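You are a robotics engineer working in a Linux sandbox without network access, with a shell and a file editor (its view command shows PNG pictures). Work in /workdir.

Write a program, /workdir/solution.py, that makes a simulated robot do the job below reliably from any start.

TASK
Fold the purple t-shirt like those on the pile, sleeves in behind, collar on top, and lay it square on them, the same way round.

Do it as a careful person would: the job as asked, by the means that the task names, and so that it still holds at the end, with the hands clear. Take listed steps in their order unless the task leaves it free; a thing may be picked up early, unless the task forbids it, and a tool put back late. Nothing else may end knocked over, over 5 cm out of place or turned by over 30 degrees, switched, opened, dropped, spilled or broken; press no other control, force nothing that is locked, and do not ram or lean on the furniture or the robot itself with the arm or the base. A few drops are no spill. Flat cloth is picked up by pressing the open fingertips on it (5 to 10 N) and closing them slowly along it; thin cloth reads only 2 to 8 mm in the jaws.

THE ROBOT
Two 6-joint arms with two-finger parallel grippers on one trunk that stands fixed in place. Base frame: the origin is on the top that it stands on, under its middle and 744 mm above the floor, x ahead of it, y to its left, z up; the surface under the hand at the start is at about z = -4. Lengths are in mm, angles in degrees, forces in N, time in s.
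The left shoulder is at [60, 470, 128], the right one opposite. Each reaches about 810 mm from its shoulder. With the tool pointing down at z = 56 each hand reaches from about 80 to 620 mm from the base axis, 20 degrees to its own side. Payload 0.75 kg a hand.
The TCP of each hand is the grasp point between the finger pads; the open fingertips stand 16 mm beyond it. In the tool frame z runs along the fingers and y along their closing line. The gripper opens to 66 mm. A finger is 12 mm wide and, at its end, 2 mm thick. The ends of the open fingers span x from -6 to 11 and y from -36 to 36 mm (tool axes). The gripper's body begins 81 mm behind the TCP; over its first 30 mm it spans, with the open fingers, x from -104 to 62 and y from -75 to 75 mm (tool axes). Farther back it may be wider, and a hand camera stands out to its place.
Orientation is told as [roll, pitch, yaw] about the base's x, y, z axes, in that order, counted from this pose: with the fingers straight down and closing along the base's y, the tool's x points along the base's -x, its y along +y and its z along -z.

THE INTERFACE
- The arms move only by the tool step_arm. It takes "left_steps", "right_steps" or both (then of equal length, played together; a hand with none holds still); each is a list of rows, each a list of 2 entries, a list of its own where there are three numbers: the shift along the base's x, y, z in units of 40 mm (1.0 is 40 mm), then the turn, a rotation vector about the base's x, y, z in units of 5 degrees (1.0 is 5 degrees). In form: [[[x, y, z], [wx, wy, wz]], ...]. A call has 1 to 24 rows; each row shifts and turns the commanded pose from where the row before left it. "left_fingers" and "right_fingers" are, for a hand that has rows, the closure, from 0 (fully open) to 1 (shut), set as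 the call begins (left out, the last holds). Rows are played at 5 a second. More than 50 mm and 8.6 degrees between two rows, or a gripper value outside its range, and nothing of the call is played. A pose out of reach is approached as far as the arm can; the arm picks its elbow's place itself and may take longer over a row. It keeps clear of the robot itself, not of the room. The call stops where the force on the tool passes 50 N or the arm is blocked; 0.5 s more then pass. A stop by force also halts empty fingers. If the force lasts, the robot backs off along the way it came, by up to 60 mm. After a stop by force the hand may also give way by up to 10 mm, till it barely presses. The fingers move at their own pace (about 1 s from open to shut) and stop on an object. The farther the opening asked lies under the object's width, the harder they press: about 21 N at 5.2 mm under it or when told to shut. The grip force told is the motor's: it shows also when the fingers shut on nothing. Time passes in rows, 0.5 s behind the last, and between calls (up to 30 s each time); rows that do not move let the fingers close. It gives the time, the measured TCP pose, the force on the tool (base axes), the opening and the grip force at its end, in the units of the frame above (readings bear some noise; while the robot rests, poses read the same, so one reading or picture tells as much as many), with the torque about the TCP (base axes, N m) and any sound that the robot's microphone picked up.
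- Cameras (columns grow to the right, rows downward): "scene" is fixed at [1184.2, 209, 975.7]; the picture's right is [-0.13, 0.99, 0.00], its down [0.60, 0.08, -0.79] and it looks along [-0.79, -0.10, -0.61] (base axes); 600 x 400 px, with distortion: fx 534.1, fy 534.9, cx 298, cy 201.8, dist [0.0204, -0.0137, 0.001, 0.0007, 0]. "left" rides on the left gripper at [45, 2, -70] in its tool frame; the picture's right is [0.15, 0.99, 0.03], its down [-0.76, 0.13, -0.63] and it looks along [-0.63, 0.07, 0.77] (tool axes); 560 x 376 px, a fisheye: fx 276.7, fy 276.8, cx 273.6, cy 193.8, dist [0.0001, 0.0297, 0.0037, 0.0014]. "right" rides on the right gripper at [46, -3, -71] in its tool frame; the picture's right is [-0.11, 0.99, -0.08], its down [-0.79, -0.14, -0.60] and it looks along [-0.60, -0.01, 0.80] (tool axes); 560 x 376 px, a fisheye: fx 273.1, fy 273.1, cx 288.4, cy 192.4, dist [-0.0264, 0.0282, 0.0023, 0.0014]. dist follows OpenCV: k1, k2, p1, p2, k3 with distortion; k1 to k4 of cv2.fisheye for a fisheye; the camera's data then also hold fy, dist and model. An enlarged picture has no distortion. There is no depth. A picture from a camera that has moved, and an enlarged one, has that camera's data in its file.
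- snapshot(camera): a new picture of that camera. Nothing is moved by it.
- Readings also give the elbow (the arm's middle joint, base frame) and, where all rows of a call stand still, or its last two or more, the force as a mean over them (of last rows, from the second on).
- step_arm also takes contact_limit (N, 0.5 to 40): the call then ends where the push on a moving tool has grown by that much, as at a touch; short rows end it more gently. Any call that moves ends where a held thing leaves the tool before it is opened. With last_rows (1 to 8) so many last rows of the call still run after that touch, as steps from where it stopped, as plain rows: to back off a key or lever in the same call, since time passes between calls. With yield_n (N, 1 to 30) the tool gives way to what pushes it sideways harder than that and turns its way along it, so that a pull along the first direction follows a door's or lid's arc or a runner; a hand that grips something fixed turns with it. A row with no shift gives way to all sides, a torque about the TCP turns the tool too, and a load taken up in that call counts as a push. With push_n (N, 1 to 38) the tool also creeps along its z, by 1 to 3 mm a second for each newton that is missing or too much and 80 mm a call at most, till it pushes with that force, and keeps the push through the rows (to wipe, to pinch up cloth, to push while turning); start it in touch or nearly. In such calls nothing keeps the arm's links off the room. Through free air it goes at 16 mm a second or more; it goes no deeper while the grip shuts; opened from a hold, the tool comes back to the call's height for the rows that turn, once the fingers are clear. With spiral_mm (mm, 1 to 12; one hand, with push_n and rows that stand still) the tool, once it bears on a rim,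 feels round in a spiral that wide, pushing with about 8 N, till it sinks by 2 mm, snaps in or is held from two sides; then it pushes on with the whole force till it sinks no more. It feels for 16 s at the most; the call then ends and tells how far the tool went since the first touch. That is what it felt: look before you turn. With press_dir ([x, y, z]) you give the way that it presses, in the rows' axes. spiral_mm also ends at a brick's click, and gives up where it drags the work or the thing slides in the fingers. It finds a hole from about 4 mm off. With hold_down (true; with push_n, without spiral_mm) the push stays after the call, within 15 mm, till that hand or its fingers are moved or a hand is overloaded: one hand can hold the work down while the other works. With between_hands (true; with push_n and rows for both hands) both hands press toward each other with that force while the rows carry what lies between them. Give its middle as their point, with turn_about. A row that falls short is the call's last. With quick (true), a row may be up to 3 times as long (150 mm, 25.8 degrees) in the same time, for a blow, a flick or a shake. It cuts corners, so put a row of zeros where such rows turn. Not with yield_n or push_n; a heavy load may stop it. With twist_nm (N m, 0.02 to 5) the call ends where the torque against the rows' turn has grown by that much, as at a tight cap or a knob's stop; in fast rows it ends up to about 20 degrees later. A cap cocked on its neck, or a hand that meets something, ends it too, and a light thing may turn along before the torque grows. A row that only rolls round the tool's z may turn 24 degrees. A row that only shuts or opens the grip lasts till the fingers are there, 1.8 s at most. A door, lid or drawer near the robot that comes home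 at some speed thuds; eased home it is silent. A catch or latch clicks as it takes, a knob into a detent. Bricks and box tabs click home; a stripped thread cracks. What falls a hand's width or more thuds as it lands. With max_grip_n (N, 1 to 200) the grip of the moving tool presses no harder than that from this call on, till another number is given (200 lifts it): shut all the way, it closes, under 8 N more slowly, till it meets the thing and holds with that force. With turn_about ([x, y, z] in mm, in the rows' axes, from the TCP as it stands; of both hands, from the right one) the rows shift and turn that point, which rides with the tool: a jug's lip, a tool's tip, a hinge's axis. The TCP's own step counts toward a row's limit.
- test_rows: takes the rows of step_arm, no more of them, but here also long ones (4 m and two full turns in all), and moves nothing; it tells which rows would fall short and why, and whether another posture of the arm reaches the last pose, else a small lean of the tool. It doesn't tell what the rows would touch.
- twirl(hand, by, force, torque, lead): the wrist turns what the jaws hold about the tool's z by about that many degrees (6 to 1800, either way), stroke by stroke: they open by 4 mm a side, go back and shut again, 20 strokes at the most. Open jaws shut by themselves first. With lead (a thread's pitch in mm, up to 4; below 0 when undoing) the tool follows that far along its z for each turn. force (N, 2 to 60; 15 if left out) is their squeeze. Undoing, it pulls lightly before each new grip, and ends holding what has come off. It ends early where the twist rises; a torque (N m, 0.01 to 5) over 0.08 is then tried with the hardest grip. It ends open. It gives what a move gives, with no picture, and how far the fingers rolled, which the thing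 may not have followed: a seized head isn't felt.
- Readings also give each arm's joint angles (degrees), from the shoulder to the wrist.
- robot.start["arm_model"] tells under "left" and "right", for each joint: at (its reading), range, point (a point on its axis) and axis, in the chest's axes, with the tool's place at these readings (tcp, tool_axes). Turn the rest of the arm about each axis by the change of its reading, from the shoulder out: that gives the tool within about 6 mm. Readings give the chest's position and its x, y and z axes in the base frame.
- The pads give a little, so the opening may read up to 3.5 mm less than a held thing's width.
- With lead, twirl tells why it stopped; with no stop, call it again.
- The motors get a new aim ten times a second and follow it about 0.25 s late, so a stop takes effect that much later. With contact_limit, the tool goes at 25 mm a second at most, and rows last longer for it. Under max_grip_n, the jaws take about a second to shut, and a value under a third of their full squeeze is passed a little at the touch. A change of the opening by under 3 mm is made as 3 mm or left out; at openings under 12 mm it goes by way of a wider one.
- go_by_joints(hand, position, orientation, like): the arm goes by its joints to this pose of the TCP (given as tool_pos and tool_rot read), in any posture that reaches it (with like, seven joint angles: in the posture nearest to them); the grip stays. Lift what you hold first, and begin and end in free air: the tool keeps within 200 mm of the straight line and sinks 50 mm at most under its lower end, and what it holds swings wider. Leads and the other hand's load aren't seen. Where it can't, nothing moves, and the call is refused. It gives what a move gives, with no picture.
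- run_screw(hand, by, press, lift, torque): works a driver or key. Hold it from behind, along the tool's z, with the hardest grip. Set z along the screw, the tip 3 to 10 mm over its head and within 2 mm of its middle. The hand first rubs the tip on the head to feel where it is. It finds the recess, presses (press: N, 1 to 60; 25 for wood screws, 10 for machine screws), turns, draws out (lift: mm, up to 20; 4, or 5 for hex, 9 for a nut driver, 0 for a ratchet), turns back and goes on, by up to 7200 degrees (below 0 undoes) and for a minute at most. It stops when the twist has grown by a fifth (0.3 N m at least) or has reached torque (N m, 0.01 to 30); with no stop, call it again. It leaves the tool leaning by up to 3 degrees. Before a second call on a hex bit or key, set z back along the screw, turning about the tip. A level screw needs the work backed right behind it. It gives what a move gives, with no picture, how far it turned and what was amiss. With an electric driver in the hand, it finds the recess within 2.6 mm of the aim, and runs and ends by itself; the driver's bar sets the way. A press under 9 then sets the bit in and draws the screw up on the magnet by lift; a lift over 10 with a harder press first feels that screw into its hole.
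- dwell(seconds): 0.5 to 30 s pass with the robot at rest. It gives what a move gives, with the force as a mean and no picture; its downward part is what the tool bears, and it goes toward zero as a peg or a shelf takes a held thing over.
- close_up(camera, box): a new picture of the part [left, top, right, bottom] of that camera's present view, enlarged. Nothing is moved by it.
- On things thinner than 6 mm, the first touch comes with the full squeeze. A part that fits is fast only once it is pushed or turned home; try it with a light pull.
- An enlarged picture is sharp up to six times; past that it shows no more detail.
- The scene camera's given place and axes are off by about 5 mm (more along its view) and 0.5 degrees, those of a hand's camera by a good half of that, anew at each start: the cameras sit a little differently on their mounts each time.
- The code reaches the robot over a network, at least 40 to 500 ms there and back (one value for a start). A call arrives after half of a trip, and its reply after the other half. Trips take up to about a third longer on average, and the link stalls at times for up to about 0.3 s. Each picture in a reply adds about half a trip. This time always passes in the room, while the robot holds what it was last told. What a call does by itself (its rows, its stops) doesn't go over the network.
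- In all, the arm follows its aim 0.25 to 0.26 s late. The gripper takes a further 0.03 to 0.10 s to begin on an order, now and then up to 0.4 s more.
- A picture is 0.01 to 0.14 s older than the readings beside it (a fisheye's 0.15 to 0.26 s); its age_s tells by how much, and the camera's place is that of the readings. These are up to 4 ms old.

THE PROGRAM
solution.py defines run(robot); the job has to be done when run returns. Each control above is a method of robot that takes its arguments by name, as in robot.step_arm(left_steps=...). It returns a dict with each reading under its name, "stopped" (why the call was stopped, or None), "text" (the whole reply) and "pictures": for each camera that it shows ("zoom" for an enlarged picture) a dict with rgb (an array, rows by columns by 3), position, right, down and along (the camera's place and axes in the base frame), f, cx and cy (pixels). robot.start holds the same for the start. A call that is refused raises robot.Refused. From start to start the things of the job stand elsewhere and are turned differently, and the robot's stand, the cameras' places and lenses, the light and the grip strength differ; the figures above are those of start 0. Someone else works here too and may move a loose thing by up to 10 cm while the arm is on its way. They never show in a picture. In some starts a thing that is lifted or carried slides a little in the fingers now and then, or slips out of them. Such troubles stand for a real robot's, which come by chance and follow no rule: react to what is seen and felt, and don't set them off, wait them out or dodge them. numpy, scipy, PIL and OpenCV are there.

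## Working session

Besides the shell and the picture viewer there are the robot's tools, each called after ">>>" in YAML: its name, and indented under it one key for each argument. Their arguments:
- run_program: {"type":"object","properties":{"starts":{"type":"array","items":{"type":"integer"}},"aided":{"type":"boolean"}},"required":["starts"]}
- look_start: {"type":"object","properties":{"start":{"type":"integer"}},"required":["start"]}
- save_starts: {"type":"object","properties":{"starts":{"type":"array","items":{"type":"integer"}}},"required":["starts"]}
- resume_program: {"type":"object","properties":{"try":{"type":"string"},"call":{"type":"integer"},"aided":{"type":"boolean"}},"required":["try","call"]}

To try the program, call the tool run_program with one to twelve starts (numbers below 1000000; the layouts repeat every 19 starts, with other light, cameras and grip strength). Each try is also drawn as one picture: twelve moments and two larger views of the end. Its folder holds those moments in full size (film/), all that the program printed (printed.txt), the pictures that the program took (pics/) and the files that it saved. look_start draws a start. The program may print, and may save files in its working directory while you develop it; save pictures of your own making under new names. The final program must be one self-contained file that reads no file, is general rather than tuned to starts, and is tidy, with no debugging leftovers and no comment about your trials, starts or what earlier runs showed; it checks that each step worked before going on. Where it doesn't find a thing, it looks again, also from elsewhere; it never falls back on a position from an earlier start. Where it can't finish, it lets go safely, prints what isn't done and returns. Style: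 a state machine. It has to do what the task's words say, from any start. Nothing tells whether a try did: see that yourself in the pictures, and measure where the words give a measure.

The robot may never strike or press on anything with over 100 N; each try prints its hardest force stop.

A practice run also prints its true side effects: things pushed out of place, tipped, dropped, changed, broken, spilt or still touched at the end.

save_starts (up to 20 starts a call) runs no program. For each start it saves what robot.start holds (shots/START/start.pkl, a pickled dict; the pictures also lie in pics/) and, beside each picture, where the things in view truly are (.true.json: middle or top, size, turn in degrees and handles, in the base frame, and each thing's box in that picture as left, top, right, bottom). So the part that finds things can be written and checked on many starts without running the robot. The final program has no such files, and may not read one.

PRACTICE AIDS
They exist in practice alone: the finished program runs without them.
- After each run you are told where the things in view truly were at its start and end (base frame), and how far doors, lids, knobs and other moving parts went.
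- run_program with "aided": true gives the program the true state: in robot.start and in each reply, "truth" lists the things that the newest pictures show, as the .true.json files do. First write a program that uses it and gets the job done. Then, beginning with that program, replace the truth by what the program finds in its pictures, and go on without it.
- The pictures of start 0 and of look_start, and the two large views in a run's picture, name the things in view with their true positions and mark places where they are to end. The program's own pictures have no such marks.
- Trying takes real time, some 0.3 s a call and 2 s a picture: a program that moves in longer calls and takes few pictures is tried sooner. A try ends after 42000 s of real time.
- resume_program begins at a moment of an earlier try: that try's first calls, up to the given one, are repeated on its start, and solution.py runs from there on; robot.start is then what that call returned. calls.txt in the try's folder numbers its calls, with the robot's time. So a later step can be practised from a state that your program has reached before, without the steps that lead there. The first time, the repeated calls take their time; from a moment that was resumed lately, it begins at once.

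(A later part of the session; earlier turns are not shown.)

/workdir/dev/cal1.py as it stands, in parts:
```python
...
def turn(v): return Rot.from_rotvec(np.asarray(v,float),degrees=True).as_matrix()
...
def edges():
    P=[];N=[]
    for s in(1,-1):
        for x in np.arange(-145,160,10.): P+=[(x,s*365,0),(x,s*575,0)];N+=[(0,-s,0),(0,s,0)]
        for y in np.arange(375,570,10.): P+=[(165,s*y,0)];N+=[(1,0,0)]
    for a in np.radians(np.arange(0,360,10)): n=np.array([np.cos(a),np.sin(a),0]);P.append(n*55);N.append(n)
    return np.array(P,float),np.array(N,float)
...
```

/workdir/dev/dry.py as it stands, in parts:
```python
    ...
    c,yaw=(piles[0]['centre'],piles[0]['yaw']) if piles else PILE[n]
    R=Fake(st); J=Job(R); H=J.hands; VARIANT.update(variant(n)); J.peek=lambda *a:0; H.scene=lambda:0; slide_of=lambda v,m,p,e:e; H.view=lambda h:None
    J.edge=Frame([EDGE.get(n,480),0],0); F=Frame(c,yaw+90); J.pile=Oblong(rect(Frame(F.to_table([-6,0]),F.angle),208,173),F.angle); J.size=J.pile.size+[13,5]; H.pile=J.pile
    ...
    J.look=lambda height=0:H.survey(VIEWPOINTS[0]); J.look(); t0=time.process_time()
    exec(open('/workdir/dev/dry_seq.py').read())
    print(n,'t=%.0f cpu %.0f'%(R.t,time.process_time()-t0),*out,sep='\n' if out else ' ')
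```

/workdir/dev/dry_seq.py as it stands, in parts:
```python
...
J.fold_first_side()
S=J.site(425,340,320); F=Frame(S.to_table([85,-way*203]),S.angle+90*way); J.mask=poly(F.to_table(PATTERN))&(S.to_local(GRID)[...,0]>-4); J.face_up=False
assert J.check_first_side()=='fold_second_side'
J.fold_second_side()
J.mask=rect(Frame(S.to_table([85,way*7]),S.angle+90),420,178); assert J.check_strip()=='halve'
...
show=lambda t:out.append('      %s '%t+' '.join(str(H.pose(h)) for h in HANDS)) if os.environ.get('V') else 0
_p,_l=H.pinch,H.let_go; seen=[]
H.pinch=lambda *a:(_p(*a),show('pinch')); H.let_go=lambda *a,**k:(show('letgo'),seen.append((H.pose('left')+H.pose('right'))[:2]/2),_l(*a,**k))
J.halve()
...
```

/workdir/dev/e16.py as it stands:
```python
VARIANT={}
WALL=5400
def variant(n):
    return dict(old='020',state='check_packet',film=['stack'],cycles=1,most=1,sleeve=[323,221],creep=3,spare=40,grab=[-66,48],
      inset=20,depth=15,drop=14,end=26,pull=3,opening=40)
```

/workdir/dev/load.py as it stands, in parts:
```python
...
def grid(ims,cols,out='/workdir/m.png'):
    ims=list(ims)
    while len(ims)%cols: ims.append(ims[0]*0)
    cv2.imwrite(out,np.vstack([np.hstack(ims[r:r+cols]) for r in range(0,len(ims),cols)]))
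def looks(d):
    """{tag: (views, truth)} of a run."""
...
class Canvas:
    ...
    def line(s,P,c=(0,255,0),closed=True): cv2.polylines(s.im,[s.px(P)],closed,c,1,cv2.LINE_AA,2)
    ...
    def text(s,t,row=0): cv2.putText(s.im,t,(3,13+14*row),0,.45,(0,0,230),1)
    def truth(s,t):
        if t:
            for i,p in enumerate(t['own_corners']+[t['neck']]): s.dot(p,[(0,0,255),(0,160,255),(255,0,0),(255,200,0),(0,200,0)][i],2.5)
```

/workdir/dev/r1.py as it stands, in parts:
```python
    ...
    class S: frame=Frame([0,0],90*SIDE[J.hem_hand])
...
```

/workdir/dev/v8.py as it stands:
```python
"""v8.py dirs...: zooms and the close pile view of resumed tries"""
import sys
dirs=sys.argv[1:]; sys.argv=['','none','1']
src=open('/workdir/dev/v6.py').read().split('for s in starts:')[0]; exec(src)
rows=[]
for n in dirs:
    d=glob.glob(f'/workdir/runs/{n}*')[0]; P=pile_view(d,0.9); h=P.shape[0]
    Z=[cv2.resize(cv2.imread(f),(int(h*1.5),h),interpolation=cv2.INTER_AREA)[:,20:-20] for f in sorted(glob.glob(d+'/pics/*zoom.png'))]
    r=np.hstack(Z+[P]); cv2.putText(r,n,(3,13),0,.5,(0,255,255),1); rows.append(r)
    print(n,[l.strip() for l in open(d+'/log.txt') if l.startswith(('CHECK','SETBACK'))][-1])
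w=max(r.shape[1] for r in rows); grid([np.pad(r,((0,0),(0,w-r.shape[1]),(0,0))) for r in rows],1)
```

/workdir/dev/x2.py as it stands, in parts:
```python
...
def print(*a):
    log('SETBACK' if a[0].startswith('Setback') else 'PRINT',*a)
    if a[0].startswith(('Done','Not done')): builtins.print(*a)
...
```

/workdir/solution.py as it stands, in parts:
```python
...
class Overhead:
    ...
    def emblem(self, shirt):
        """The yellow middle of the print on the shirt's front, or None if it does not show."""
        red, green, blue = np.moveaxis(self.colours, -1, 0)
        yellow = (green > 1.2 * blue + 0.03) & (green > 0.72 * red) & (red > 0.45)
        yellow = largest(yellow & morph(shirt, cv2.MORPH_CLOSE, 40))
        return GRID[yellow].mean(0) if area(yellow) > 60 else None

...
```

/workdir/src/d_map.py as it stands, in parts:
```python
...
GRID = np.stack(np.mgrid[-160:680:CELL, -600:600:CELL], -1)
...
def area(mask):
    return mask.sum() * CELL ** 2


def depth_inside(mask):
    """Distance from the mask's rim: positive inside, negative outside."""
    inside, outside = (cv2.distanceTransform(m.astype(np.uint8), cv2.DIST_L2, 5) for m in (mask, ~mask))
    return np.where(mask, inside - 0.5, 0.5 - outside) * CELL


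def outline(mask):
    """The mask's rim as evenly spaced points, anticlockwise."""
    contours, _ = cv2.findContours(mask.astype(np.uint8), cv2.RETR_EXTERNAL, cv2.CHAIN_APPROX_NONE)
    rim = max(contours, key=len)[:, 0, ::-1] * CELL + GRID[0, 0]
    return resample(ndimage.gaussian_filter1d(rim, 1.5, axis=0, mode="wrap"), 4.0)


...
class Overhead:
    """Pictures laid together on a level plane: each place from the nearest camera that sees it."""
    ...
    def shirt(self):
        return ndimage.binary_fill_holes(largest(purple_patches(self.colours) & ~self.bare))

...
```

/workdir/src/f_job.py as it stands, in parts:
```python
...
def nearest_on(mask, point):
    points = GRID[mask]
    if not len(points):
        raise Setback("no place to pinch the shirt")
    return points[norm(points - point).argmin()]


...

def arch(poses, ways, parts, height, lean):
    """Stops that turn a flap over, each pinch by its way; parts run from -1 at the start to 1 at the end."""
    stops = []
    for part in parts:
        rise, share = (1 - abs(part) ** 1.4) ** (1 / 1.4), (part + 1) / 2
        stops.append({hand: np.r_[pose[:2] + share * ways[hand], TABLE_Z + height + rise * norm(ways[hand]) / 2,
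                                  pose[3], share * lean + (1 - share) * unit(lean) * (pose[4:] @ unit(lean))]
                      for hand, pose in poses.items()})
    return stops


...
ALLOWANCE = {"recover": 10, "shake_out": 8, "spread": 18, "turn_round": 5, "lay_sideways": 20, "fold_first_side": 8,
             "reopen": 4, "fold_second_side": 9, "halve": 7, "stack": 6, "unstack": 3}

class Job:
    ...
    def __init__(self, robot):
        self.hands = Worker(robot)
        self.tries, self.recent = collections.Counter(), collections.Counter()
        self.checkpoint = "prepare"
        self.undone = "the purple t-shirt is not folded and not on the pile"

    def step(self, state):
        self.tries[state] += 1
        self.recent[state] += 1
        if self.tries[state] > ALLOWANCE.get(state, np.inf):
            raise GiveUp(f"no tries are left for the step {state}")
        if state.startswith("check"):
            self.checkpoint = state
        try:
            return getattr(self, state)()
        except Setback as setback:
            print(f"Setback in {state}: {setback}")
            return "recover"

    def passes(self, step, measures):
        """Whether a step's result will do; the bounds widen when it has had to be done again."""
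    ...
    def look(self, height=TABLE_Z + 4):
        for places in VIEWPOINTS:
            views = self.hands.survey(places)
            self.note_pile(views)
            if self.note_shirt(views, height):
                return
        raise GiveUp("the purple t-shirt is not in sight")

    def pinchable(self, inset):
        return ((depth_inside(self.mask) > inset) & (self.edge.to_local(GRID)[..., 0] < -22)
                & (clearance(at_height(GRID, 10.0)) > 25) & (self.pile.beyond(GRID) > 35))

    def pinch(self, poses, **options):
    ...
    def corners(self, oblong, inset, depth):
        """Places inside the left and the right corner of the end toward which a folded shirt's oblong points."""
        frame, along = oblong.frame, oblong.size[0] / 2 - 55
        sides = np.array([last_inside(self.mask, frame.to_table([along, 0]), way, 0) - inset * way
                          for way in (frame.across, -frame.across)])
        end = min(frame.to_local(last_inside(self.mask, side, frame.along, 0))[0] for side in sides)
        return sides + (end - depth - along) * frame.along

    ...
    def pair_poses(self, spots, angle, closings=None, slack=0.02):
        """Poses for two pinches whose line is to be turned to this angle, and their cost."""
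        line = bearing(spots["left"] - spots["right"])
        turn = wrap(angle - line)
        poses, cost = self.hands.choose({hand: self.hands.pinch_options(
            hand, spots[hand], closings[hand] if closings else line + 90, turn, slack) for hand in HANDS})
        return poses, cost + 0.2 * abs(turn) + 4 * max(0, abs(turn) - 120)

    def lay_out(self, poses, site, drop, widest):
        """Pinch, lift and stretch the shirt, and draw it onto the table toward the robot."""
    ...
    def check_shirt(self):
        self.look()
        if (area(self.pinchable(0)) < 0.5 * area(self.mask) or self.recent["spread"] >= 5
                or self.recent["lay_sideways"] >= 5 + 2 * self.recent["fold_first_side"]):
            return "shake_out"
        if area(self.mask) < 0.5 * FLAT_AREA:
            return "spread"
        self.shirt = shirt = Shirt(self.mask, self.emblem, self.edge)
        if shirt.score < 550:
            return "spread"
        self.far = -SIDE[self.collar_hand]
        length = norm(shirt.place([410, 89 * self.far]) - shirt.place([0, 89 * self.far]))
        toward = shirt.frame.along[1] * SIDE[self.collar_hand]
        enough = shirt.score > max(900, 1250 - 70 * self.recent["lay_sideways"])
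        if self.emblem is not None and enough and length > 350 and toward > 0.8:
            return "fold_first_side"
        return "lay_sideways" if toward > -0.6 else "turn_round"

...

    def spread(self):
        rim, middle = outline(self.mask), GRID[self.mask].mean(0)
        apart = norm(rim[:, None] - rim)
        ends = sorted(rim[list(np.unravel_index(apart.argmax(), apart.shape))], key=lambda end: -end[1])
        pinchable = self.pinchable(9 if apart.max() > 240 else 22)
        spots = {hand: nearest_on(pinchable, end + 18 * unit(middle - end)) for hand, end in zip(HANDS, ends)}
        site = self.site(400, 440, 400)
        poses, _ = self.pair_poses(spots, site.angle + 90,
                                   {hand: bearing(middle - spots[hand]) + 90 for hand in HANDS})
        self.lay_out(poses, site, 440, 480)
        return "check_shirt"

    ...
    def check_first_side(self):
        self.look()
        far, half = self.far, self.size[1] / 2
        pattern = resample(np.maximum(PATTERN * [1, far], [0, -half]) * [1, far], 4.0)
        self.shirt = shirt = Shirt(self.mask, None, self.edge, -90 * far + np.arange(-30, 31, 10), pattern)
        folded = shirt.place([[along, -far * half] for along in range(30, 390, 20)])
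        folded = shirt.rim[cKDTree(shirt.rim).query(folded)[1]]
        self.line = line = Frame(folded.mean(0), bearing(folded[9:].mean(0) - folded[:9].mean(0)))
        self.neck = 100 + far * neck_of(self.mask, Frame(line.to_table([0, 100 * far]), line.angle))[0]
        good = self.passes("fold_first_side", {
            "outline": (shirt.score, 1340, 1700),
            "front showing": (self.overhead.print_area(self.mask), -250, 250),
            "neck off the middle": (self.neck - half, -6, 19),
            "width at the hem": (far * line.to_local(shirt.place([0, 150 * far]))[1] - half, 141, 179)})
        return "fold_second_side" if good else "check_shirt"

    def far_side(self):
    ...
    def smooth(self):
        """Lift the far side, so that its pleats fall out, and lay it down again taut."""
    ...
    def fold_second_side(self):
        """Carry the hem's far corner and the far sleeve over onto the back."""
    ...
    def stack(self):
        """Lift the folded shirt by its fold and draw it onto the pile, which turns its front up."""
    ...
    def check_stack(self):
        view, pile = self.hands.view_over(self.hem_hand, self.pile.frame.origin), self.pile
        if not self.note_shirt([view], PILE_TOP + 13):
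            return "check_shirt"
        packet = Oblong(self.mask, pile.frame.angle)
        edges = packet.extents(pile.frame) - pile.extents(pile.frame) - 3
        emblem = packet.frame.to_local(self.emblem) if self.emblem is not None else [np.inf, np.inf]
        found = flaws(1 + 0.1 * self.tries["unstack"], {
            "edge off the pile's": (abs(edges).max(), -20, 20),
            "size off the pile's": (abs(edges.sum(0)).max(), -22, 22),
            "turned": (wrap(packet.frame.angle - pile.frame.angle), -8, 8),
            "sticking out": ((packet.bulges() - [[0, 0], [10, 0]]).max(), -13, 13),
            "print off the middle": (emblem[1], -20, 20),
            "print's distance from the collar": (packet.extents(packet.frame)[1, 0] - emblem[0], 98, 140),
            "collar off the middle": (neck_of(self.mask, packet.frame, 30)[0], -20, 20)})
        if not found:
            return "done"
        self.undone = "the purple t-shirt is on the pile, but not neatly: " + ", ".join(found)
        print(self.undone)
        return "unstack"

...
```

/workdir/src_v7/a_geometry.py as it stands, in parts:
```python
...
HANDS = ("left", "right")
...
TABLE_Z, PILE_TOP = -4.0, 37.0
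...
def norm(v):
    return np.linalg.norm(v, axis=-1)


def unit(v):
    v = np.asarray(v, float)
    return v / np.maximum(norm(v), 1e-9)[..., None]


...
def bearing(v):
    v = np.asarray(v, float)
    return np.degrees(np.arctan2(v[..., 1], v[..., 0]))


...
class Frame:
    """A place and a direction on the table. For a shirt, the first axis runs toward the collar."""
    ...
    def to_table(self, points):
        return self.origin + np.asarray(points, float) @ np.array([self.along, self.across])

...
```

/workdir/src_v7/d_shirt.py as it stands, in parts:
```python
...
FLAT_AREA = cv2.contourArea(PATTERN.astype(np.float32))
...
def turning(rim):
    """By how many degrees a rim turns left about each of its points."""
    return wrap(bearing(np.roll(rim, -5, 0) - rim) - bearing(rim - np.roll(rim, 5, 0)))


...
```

```bash
cd /workdir && python - <<'E'
import re
p='src/f_job.py'; s=open(p).read()
def rep(a,b,n=1):
    global s
    assert s.count(a)>=1,a
    s=s.replace(a,b)
rep('''def arch(poses''','''def farthest_pair(rim):
    apart = norm(rim[:, None] - rim)
    return rim[list(np.unravel_index(apart.argmax(), apart.shape))]


def hem_like_pair(rim):
    """The ends of that stretch of a rim which is most like a hem: long, straight and with sharp corners."""
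    first, count = np.mgrid[:len(rim), 45:86].reshape(2, -1)
    ends = np.stack([first, (first + count) % len(rim)], -1)
    chord = norm(rim[ends[:, 0]] - rim[ends[:, 1]])
    return rim[ends[(turning(rim).clip(0, 90)[ends].sum(1) - 3 * (4 * count - chord) + 0.3 * chord).argmax()]]


def arch(poses''')
rep('''        apart = norm(rim[:, None] - rim)
        ends = sorted(rim[list(np.unravel_index(apart.argmax(), apart.shape))], key=lambda end: -end[1])
        pinchable = self.pinchable(9 if apart.max() > 240 else 22)
        spots = {hand: nearest_on(pinchable, end + 18 * unit(middle - end)) for hand, end in zip(HANDS, ends)}
        site = self.site(400, 440, 400)
        poses, _ = self.pair_poses(spots, site.angle + 90,
                                   {hand: bearing(middle - spots[hand]) + 90 for hand in HANDS})
        self.lay_out(poses, site, 440, 480)
''','''        ends = farthest_pair(rim) if self.recent["spread"] % 2 else hem_like_pair(rim)
        apart = norm(ends[0] - ends[1])
        pinchable, widest = self.pinchable(12 if apart > 200 else 22), np.clip(apart + 40, 380, 470)
        spots = {hand: nearest_on(pinchable, end + 18 * unit(middle - end))
                 for hand, end in zip(HANDS, sorted(ends, key=lambda end: -end[1]))}
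        site = self.site(widest + 25, 440, 400)
        poses, _ = self.pair_poses(spots, site.angle + 90,
                                   {hand: bearing(middle - spots[hand]) + 90 for hand in HANDS})
        self.lay_out(poses, site, 440, widest)
''')
rep('''    def spread(self):
''','''    def spread(self):
        """Lay out a shirt whose parts cannot be told yet: by its farthest ends and by a likely hem in turn."""
''')
rep('''        try:
            return getattr(self, state)()
        except Setback as setback:
            print(f"Setback in {state}: {setback}")
            return "recover"
''','''        try:
            following = getattr(self, state)()
        except Setback as setback:
            print(f"Setback in {state}: {setback}")
            self.setbacks += 1
            return "recover"
        if state != "recover" and state != self.checkpoint:
            self.setbacks = 0
        return following
''')
rep('''        self.checkpoint = "prepare"
''','''        self.checkpoint, self.setbacks = "prepare", 0
''')
rep('''    def pinchable(self, inset):
        return ((depth_inside(self.mask) > inset) &''','''    def pinchable(self, inset):
        """Where the hands can get at the shirt; after setbacks, only farther inside its outline."""
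        inset += 4 * min(self.setbacks, 2)
        return ((depth_inside(self.mask) > inset) &''')
rep('''        return "fold_second_side" if good else "check_shirt"
''','''        if good:
            return "fold_second_side"
        pleated = shirt.score > 950 and not self.face_up and -8 < self.neck - half < 21
        return "smooth" if pleated and self.recent["smooth"] < self.recent["fold_first_side"] else "check_shirt"
''')
rep('''"reopen": 4,''','''"smooth": 8, "reopen": 4,''')
rep('''self.recent["spread"] >= 5''','''self.recent["spread"] >= 6''')
open(p,'w').write(s)
E
cat > dev/t27.py <<'E'
from load import *
ims=[]
for d in sorted(glob.glob('/workdir/runs/020_start*')):
    for t,(V,T) in looks(d).items():
        if t[2:] not in('spread','shake_out'): continue
        O=Overhead(V,TABLE_Z+4); mk=O.shirt(); P=GRID[mk]; m=np.round((P.min(0)+P.max(0))/2); k=.4
        C=Canvas(O,k,(m[0]-220,m[0]+220),(m[1]-270,m[1]+270),300); C.truth(T); C.text(d[-3:]+' '+t[:5]+' %.2f'%(area(mk)/FLAT_AREA)); C.line(hem_like_pair(outline(mk))); ims.append(C.im[:int(440*k)-1,:int(540*k)-1])
grid(ims,9)
E
cd dev && python t27.py
```

```text
(no output)
```

View /workdir/m.png

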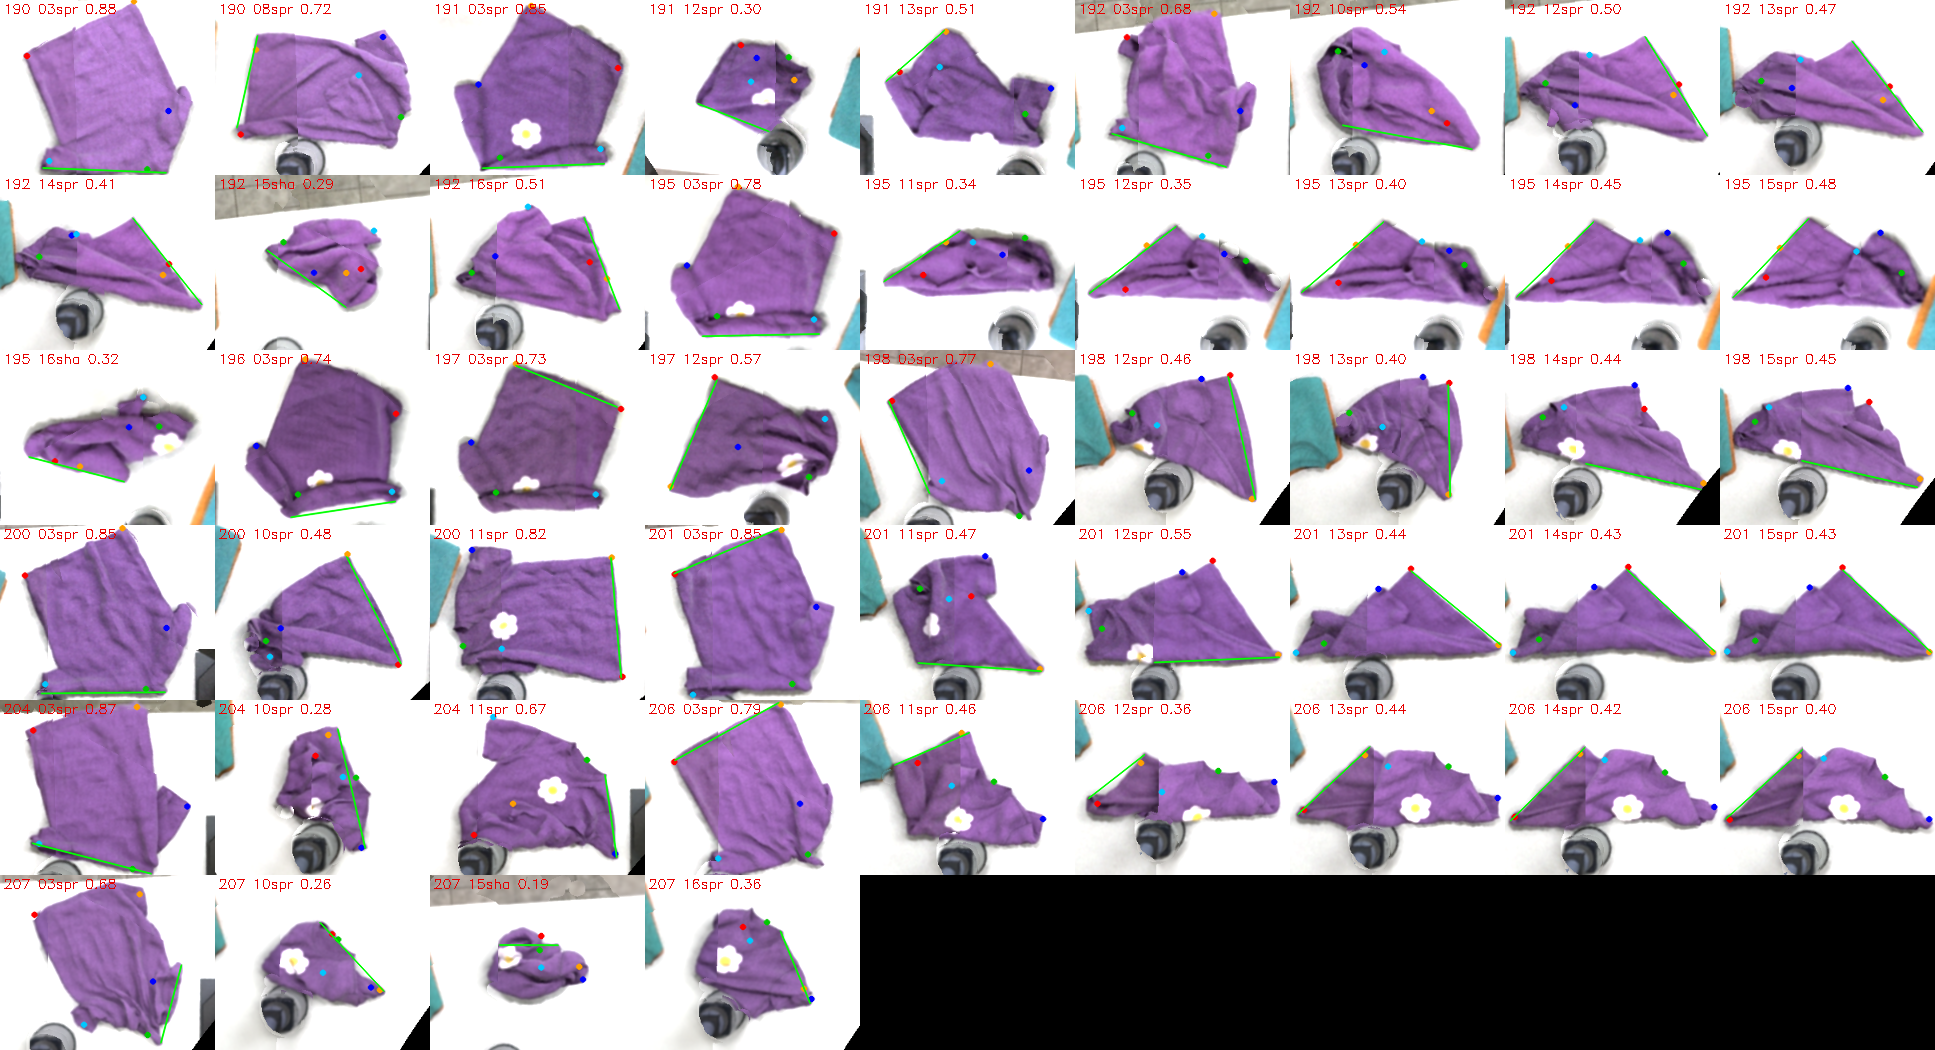

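```bash
cd /workdir && python - <<'E'
p='src/f_job.py'; s=open(p).read()
def rep(a,b,n=1):
    global s
    assert s.count(a)>=1,a
    s=s.replace(a,b)
rep('''    """The ends of that stretch of a rim which is most like a hem: long, straight and with sharp corners."""
''','''    """The ends of a long, straight stretch of the rim between sharp corners that does not face the robot."""
''')
rep('''    chord = norm(rim[ends[:, 0]] - rim[ends[:, 1]])
    return rim[ends[(turning(rim).clip(0, 90)[ends].sum(1) - 3 * (4 * count - chord) + 0.3 * chord).argmax()]]
''','''    chord = rim[ends[:, 0]] - rim[ends[:, 1]]
    score = turning(rim).clip(0, 90)[ends].sum(1) - 3 * (4 * count - norm(chord)) + 0.3 * norm(chord)
    return rim[ends[(score - 90 * (unit(chord)[:, 1] > 0.9)).argmax()]]
''')
open(p,'w').write(s)
p='dev/dry.py'; s=open(p).read()
rep("slide_of=lambda v,m,p,e:e;","slide_of=lambda v,m,a,r,h,reach,e=np.zeros(2):e; J.height=0;")
rep("[13,5]","[13,2]")
open(p,'w').write(s)
p='dev/dry_seq.py'; s=open(p).read()
rep("F=Frame(S.to_table([85,-way*203])","F=Frame(S.to_table([92,-way*203])")
rep("J.fold_second_side()","J.smooth(); J.look(); J.fold_second_side()")
rep("H.pinch=lambda *a:(_p(*a),show('pinch'))","H.pinch=lambda *a,**k:(_p(*a,**k),show('pinch'))[0]")
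open(p,'w').write(s)
p='dev/r1.py'; s=open(p).read()
rep("[13,5]","[13,2]")
open(p,'w').write(s)
E
time sh dev/dry.sh e16
```

```text
[135. -80.] 0.0 [-83. 0.] 0 t=210 cpu 7
[135. 110.] 0.0 [-83. -0.] 1
t=209 cpu 8
 pinch<<lambda><pinch<stack [1, 11, 9, 5] {'left': ([291 -73 71 -10 13 4.]), 'right': ([148 -73 71 -0 24 6.])}
[ 85. -100.] 0.0 [-83. -0.] 2 t=210 cpu 7
[ 135. -130.] -5.0 [-82. -0.] 3 t=212 cpu 6
[ 135. -120.] 0.0 [-83. -0.] 4 t=209 cpu 7
[135. 120.] 0.0 [-83. 0.] 5
t=211 cpu 7
 pinch<<lambda><pinch<halve [4, 8, 5, 1] {'left': ([291 -70 71 -0 4 -0.]), 'right': ([150 -70 71 -0 20 -0.])}
 pinch<<lambda><pinch<stack [0, 6, 4, 0] {'left': ([291 -39 71 10 -1 6.]), 'right': ([148 -39 71 -0 16 6.])}
[135. 80.] 0.0 [-83. -0.] 6
t=211 cpu 7
 pinch<<lambda><pinch<stack [4, 13, 10, 6] {'left': ([291 -83 71 -20 13 2.]), 'right': ([148 -83 71 -0 28 6.])}
[135. 80.] 0.0 [-83. 0.] 7
t=211 cpu 7
 pinch<<lambda><pinch<stack [4, 13, 10, 6] {'left': ([291 -83 71 -20 13 2.]), 'right': ([148 -83 71 -0 28 6.])}
 stack [0, 0, 0, 0, 0, 0, 0, 0, 0, 0, 0, 0, 4, 13] {'left': ([ 194 -312 62 104 -0 -64.]), 'right': ([ 277 -436 62 124 25 21.])}
 let_go<<lambda><stack [13, 12] {'left': ([ 194 -312 66 104 -0 -64.]), 'right': ([ 277 -436 71 124 25 21.])}
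[ 75. -120.] -5.0 [-83. -0.] 8
t=212 cpu 7
 pinch<<lambda><pinch<halve [1, 6, 4, 0] {'left': ([105 66 71 -5 4 -0.]), 'right': ([248 54 71 -5 -24 2.])}
[ 145. -130.] 0.0 [-83. -0.] 9
t=212 cpu 7
 pinch<<lambda><pinch<halve [2, 7, 5, 0] {'left': ([ 157 58 71 -180 4 -0.]), 'right': ([302 58 71 -0 0 0.])}
[ 125. -130.] -5.0 [-83. -0.] 10 t=211 cpu 7
[135. -80.] 0.0 [-83. -0.] 11 t=210 cpu 7
[ 75. -110.] -5.0 [-83. 0.] 12
t=211 cpu 7
 pinch<<lambda><pinch<halve [4, 7, 5, 1] {'left': ([105 76 71 -5 8 -1.]), 'right': ([248 64 71 -5 -16 1.])}
[ 135. -100.] 0.0 [-83. -0.] 13 t=210 cpu 7
[ 95. -80.] 0.0 [-83. 0.] 14
t=209 cpu 8
 pinch<<lambda><pinch<halve [2, 6, 4, 0] {'left': ([250 110 71 -0 0 0.]), 'right': ([109 110 71 180 4 -0.])}
[135. -80.] 0.0 [-83. -0.] 15 t=209 cpu 6
[135. -80.] 0.0 [-83. 0.] 16 t=211 cpu 6
[ 105. -100.] 0.0 [-83. -0.] 17 t=210 cpu 7
[ 145. -130.] -5.0 [-83. 0.] 18
t=212 cpu 7
 pinch<<lambda><pinch<halve [0, 7, 4, 0] {'left': ([ 175 56 71 -185 0 0.]), 'right': ([318 44 71 -5 -4 0.])}
real	1m11.326s
user	2m9.177s
sys	0m3.977s
```

```bash
cd /workdir && cat src/*.py dev/dbg.py dev/x2.py dev/r1.py dev/e16.py > solution.py && python -c "import ast;ast.parse(open('solution.py').read())" && cp -r src src_v8
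```

```text
(no output)
```

>>> resume_program:
  try: "020_start204"
  call: 150
  aided: true

```text
start 204: the program ran to its end; ended at 249 s after 39 calls; force stops 0; side effects: none; picture: runs/025_start204/film.png
truly, at the start (base frame, mm): purple t-shirt middle [181.0, -87.0, 20.0], its own corners (two of the hem, then the upper outer ends) [[162.0, -83.0, -5.0], [203.0, -136.0, -5.0], [230.0, -168.0, -1.0], [105.0, -23.0, -5.0]], the middle of its top edge [196.0, -201.0, -5.0], 24% lying open; folded t-shirt middle [286.0, 302.0, 25.0], turned 92.0 degrees; folded t-shirt middle [275.0, 297.0, 4.0], turned 90.0 degrees
truly, at the end (base frame, mm): purple t-shirt middle [286.0, 304.0, 52.0], its own corners (two of the hem, then the upper outer ends) [[207.0, 270.0, 37.0], [214.0, 383.0, 41.0], [250.0, 309.0, 48.0], [244.0, 357.0, 69.0]], the middle of its top edge [172.0, 279.0, 35.0], 27% lying open; folded t-shirt middle [286.0, 302.0, 25.0], turned 92.0 degrees; folded t-shirt middle [276.0, 297.0, 4.0], turned 90.0 degrees
Done: the purple t-shirt lies folded on the pile.
```

```bash
cd /workdir/dev && grep -v '^#' ../runs/025_start204/log.txt | cut -c1-260; grep '^#' ../runs/025_start204/log.txt | tail -22 | cut -c1-200; python v8.py 025
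```

```text
{'old': '020', 'state': 'check_packet', 'film': ['stack'], 'cycles': 1, 'most': 1, 'sleeve': [323, 221], 'creep': 3, 'spare': 40, 'grab': [-66, 48], 'inset': 20, 'depth': 15, 'drop': 14, 'end': 26, 'pull': 3, 'opening': 40}
STATE prepare
   resumed {'left': array([ 1.5, -0.6, -6.4,  0.5,  0.6,  0.8]), 'right': array([ 0.1, -2.7,  1. , -0. , -0.3, -0. ])}
   __init__ (array([208. , 169.4]), array([286.9, 305.8]), 183, 'beyond 6')
   __init__ (array([208. , 169.4]), array([286.9, 305.8]), 363, 'beyond 6')
   collar 0.076
   collar 0.02
STATE check_packet
   __init__ (array([206.3, 168.9]), array([286.5, 306. ]), 182, 'beyond 6')
   __init__ (array([205.2, 169.4]), array([179.2, -50.5]), 79, 'beyond 14')
CHECK length=-16 width=-2 sticking=8 ok
LOOK start 35540.0 {'own_corners': [[151.0, -114.0, 23.0], [228.0, -134.0, 29.0], [200.0, -83.0, 16.0], [253.0, -66.0, 0.0]], 'neck': [159.0, -150.0, -4.0], 'top_z': 47.0, 'lies_open': 0.25}
STATE stack
   __init__ (array([206.7, 171.9]), array([290.7, 305.3]), 184, 'beyond 8')
   slide_of [260.8  21.5] () [10. -2.]
   slide_of [132.4  47.2] () [0. 0.]
   landed {'left': (array([272.4,  27.3,  41. , -11.3, -12.9,  -3.5]), array([-0.4,  1.4, -0.3])), 'right': (array([133.9,  55. ,  41. , -11.3,  14.5,  -9. ]), array([-5.2,  0.3, -3.2]))}
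   landed {'left': (array([265.1, 157.9, 253.2,  41.5, -11.2,  -9.9]), array([1.4, 3.1, 0.7])), 'right': (array([154.9,  60.3, 253.2,  41.5,   8. ,  13.9]), array([ 1. , -0.2, -2.9]))}
   at {'left': array([265.1, 157.9, 253.2,  41.5, -11.2,  -9.9]), 'right': array([154.9,  60.3, 253.2,  41.5,   8. ,  13.9])}
   landed {'left': (array([165.9, 369.7, 253.2,  94.3,   1.1, -15. ]), array([-1.8, -0.9,  5.9])), 'right': (array([177. , 222.9, 253.2,  94.3,   0. ,  56. ]), array([ 0.2,  1. , -1.8]))}
   at {'left': array([165.9, 369.7, 253.2,  94.3,   1.1, -15. ]), 'right': array([177. , 222.9, 253.2,  94.3,   0. ,  56. ])}
   landed {'left': (array([361.5, 384.4,  62. ,  94.3, -33.8, -17.6]), array([-1. ,  0.2,  1.5])), 'right': (array([372.6, 237.6,  62. ,  94.3,   0. ,  74. ]), array([-3. ,  0.5, -3.5]))}
   at {'left': array([361.5, 384.4,  62. ,  94.3, -33.8, -17.6]), 'right': array([372.6, 237.6,  62. ,  94.3,   0. ,  74. ])}
STATE check_stack
   __init__ (array([215.6, 182.7]), array([278.4, 300.9]), 185, 'beyond 18')
CHECK edge=13 size=20 turned=0 sticking=18 print=29 print's=123 collar=12 BAD
PRINT Done: the purple t-shirt lies folded on the pile.
#2 _m<_film<go_outward<survey w3 t204.7 L [329, 242, 520] F[-0.3, -1.3, -2.9] g65.7/0 R [334, -247, 507] F[-0.5, 0.9, -2.6] g65.7/0 
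#5 _m<_film<go_outward<survey w6 t206.1 L [206, 176, 516] F[3.2, -2.4, 5.3] g65.7/0 R [207, -178, 503] F[1.9, 2.4, 5.8] g65.7/0 
#8 _m<_film<go_outward<survey w9 t208.0 L [338, 246, 514] F[-2.9, 1.9, -5.8] g65.7/0 R [343, -245, 503] F[-2.4, -1.5, -5.6] g65.7/0 
#11 _m<_film<go_outward<survey w11 t209.4 L [212, 181, 514] F[2.3, -2.2, 6.2] g65.7/0 R [211, -177, 506] F[1.4, 1.1, 0.0] g65.7/0 
#14 _m<_film<view_over<stack w14 t211.8 L [308, 305, 384] F[1.0, -2.7, 4.9] g65.7/0 
#16 _m<_film<go_outward<stand_by w17 t215.1 L [275, 235, 319] F[-3.0, 3.6, -4.7] g40.8/0 R [281, -242, 311] F[0.2, -0.5, 1.9] g41.4/0 
#17 _m<_film<pinch<pinch w19 t217.5 L [265, 29, 128] F[-3.2, 6.6, -1.3] g40.8/0 R [127, 55, 117] F[0.2, -11.1, -2.1] g41.4/0 
#20 _m<_film<pinch<pinch w22 t219.2 L [277, 27, 61] F[0.1, -1.6, 1.5] g40.8/0 R [127, 54, 51] F[0.1, 2.2, 2.3] g41.4/0 
#21 _m<_film<pinch<pinch w33 t220.5 L [278, 28, 22] F[0.6, -1.8, 4.3] g40.8/0 R [130, 52, 16] F[-3.0, 3.3, 15.5] g40.8/0 
#22 _m<_film<press w43 t221.3 L [278, 27, 20] F[0.7, -1.4, 5.9] g40.8/0 R [130, 52, 16] F[-2.3, 1.8, 15.1] g40.8/0 
#23 _m<_film<press w53 t222.1 L [278, 27, 20] F[1.7, -0.7, 6.5] g40.8/0 R [130, 52, 16] F[-3.1, -1.3, 13.1] g40.8/0 
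#24 _m<_film<press w61 t222.9 L [278, 27, 19] F[2.3, -1.6, 10.3] g40.8/0 R [130, 52, 16] F[-2.4, 6.5, 11.1] g41.1/0 
#25 _m<_film<pinch w82 t224.7 L [276, 18, 20] F[0.5, -1.1, 13.3] g12.9/12 R [130, 44, 17] F[-1.0, 3.1, 12.2] g12.6/7 
#26 _m<_film<pinch w106 t226.2 L [276, 18, 21] F[-1.5, -0.6, 9.5] g11.4/12 R [130, 44, 17] F[-1.8, 6.7, 10.3] g7.8/13 
#27 _m<_film<stack<step w173 t231.2 L [268, 163, 274] F[3.7, -4.6, 3.3] g7.5/12 R [155, 56, 261] F[-2.1, -8.8, -4.2] g6.3/11 
#29 _m<_film<stack<step w210 t234.1 L [159, 369, 277] F[3.1, -2.4, 1.7] g6.9/12 R [171, 211, 252] F[-0.6, -3.2, 0.8] g5.7/12 
#31 _m<_film<stack<step w276 t238.2 L [371, 387, 81] F[-5.2, -0.5, 0.5] g6.9/12 R [355, 225, 52] F[-5.8, -5.1, 3.9] g5.7/12 
#33 _m<_film<let_go w296 t239.6 L [372, 389, 84] F[-3.1, -0.2, -1.7] g35.7/0 R [359, 224, 52] F[-2.8, -2.2, 1.4] g35.7/0 
#34 _m<_film<let_go w312 t241.4 L [396, 426, 213] F[-0.2, -0.6, -2.2] g35.7/0 R [358, 154, 145] F[3.8, 6.4, -1.6] g35.7/0 
#35 _m<_film<go_outward<rise w314 t244.6 L [273, 248, 323] F[-1.2, 1.2, -4.6] g65.7/0 R [281, -251, 310] F[0.4, 1.0, -2.0] g65.7/0 
#36 _m<_film<view_over<check_stack w315 t246.4 L [314, 304, 383] F[2.7, -3.2, 3.3] g65.7/0 
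#39 _m<_film<go_outward<retire w318 t249.1 L [297, 326, 320] F[-2.8, 1.5, -4.5] g65.7/0 R [298, -334, 311] F[3.0, 2.0, 3.4] g65.7/0 
025 CHECK edge=13 size=20 turned=0 sticking=18 print=29 print's=123 collar=12 BAD
```

View /workdir/m.png

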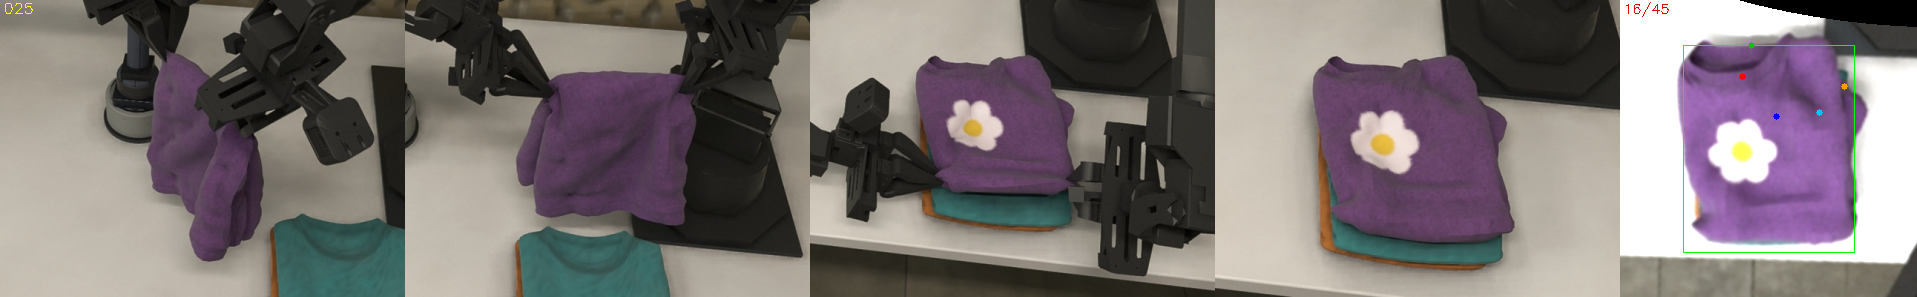

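```bash
cd /workdir && cat > dev/e17.py <<'E'
VARIANT={}
WALL=6000
def variant(n):
    return dict(most=2,sleeve=[323,221],creep=3,spare=40,grab=[-66,48],inset=20,depth=15,drop=14,end=23,pull=3,opening=40)
E
python - <<'E'
p='/workdir/src/f_job.py'; s=open(p).read()
for a,b in (('(abs(edges).max(), -20, 20)','(abs(edges).max(), -22, 22)'),('(abs(edges.sum(0)).max(), -22, 22)','(abs(edges.sum(0)).max(), -23, 23)'),('.max(), -13, 13),\n            "print off','.max(), -14, 14),\n            "print off'),('(emblem[1], -20, 20)','(emblem[1], -22, 22)')):
    assert a in s,a
    s=s.replace(a,b)
open(p,'w').write(s)
E
cat src/*.py dev/dbg.py dev/x2.py dev/e17.py > solution.py && python -c "import ast;ast.parse(open('solution.py').read())"
```

```text
(no output)
```

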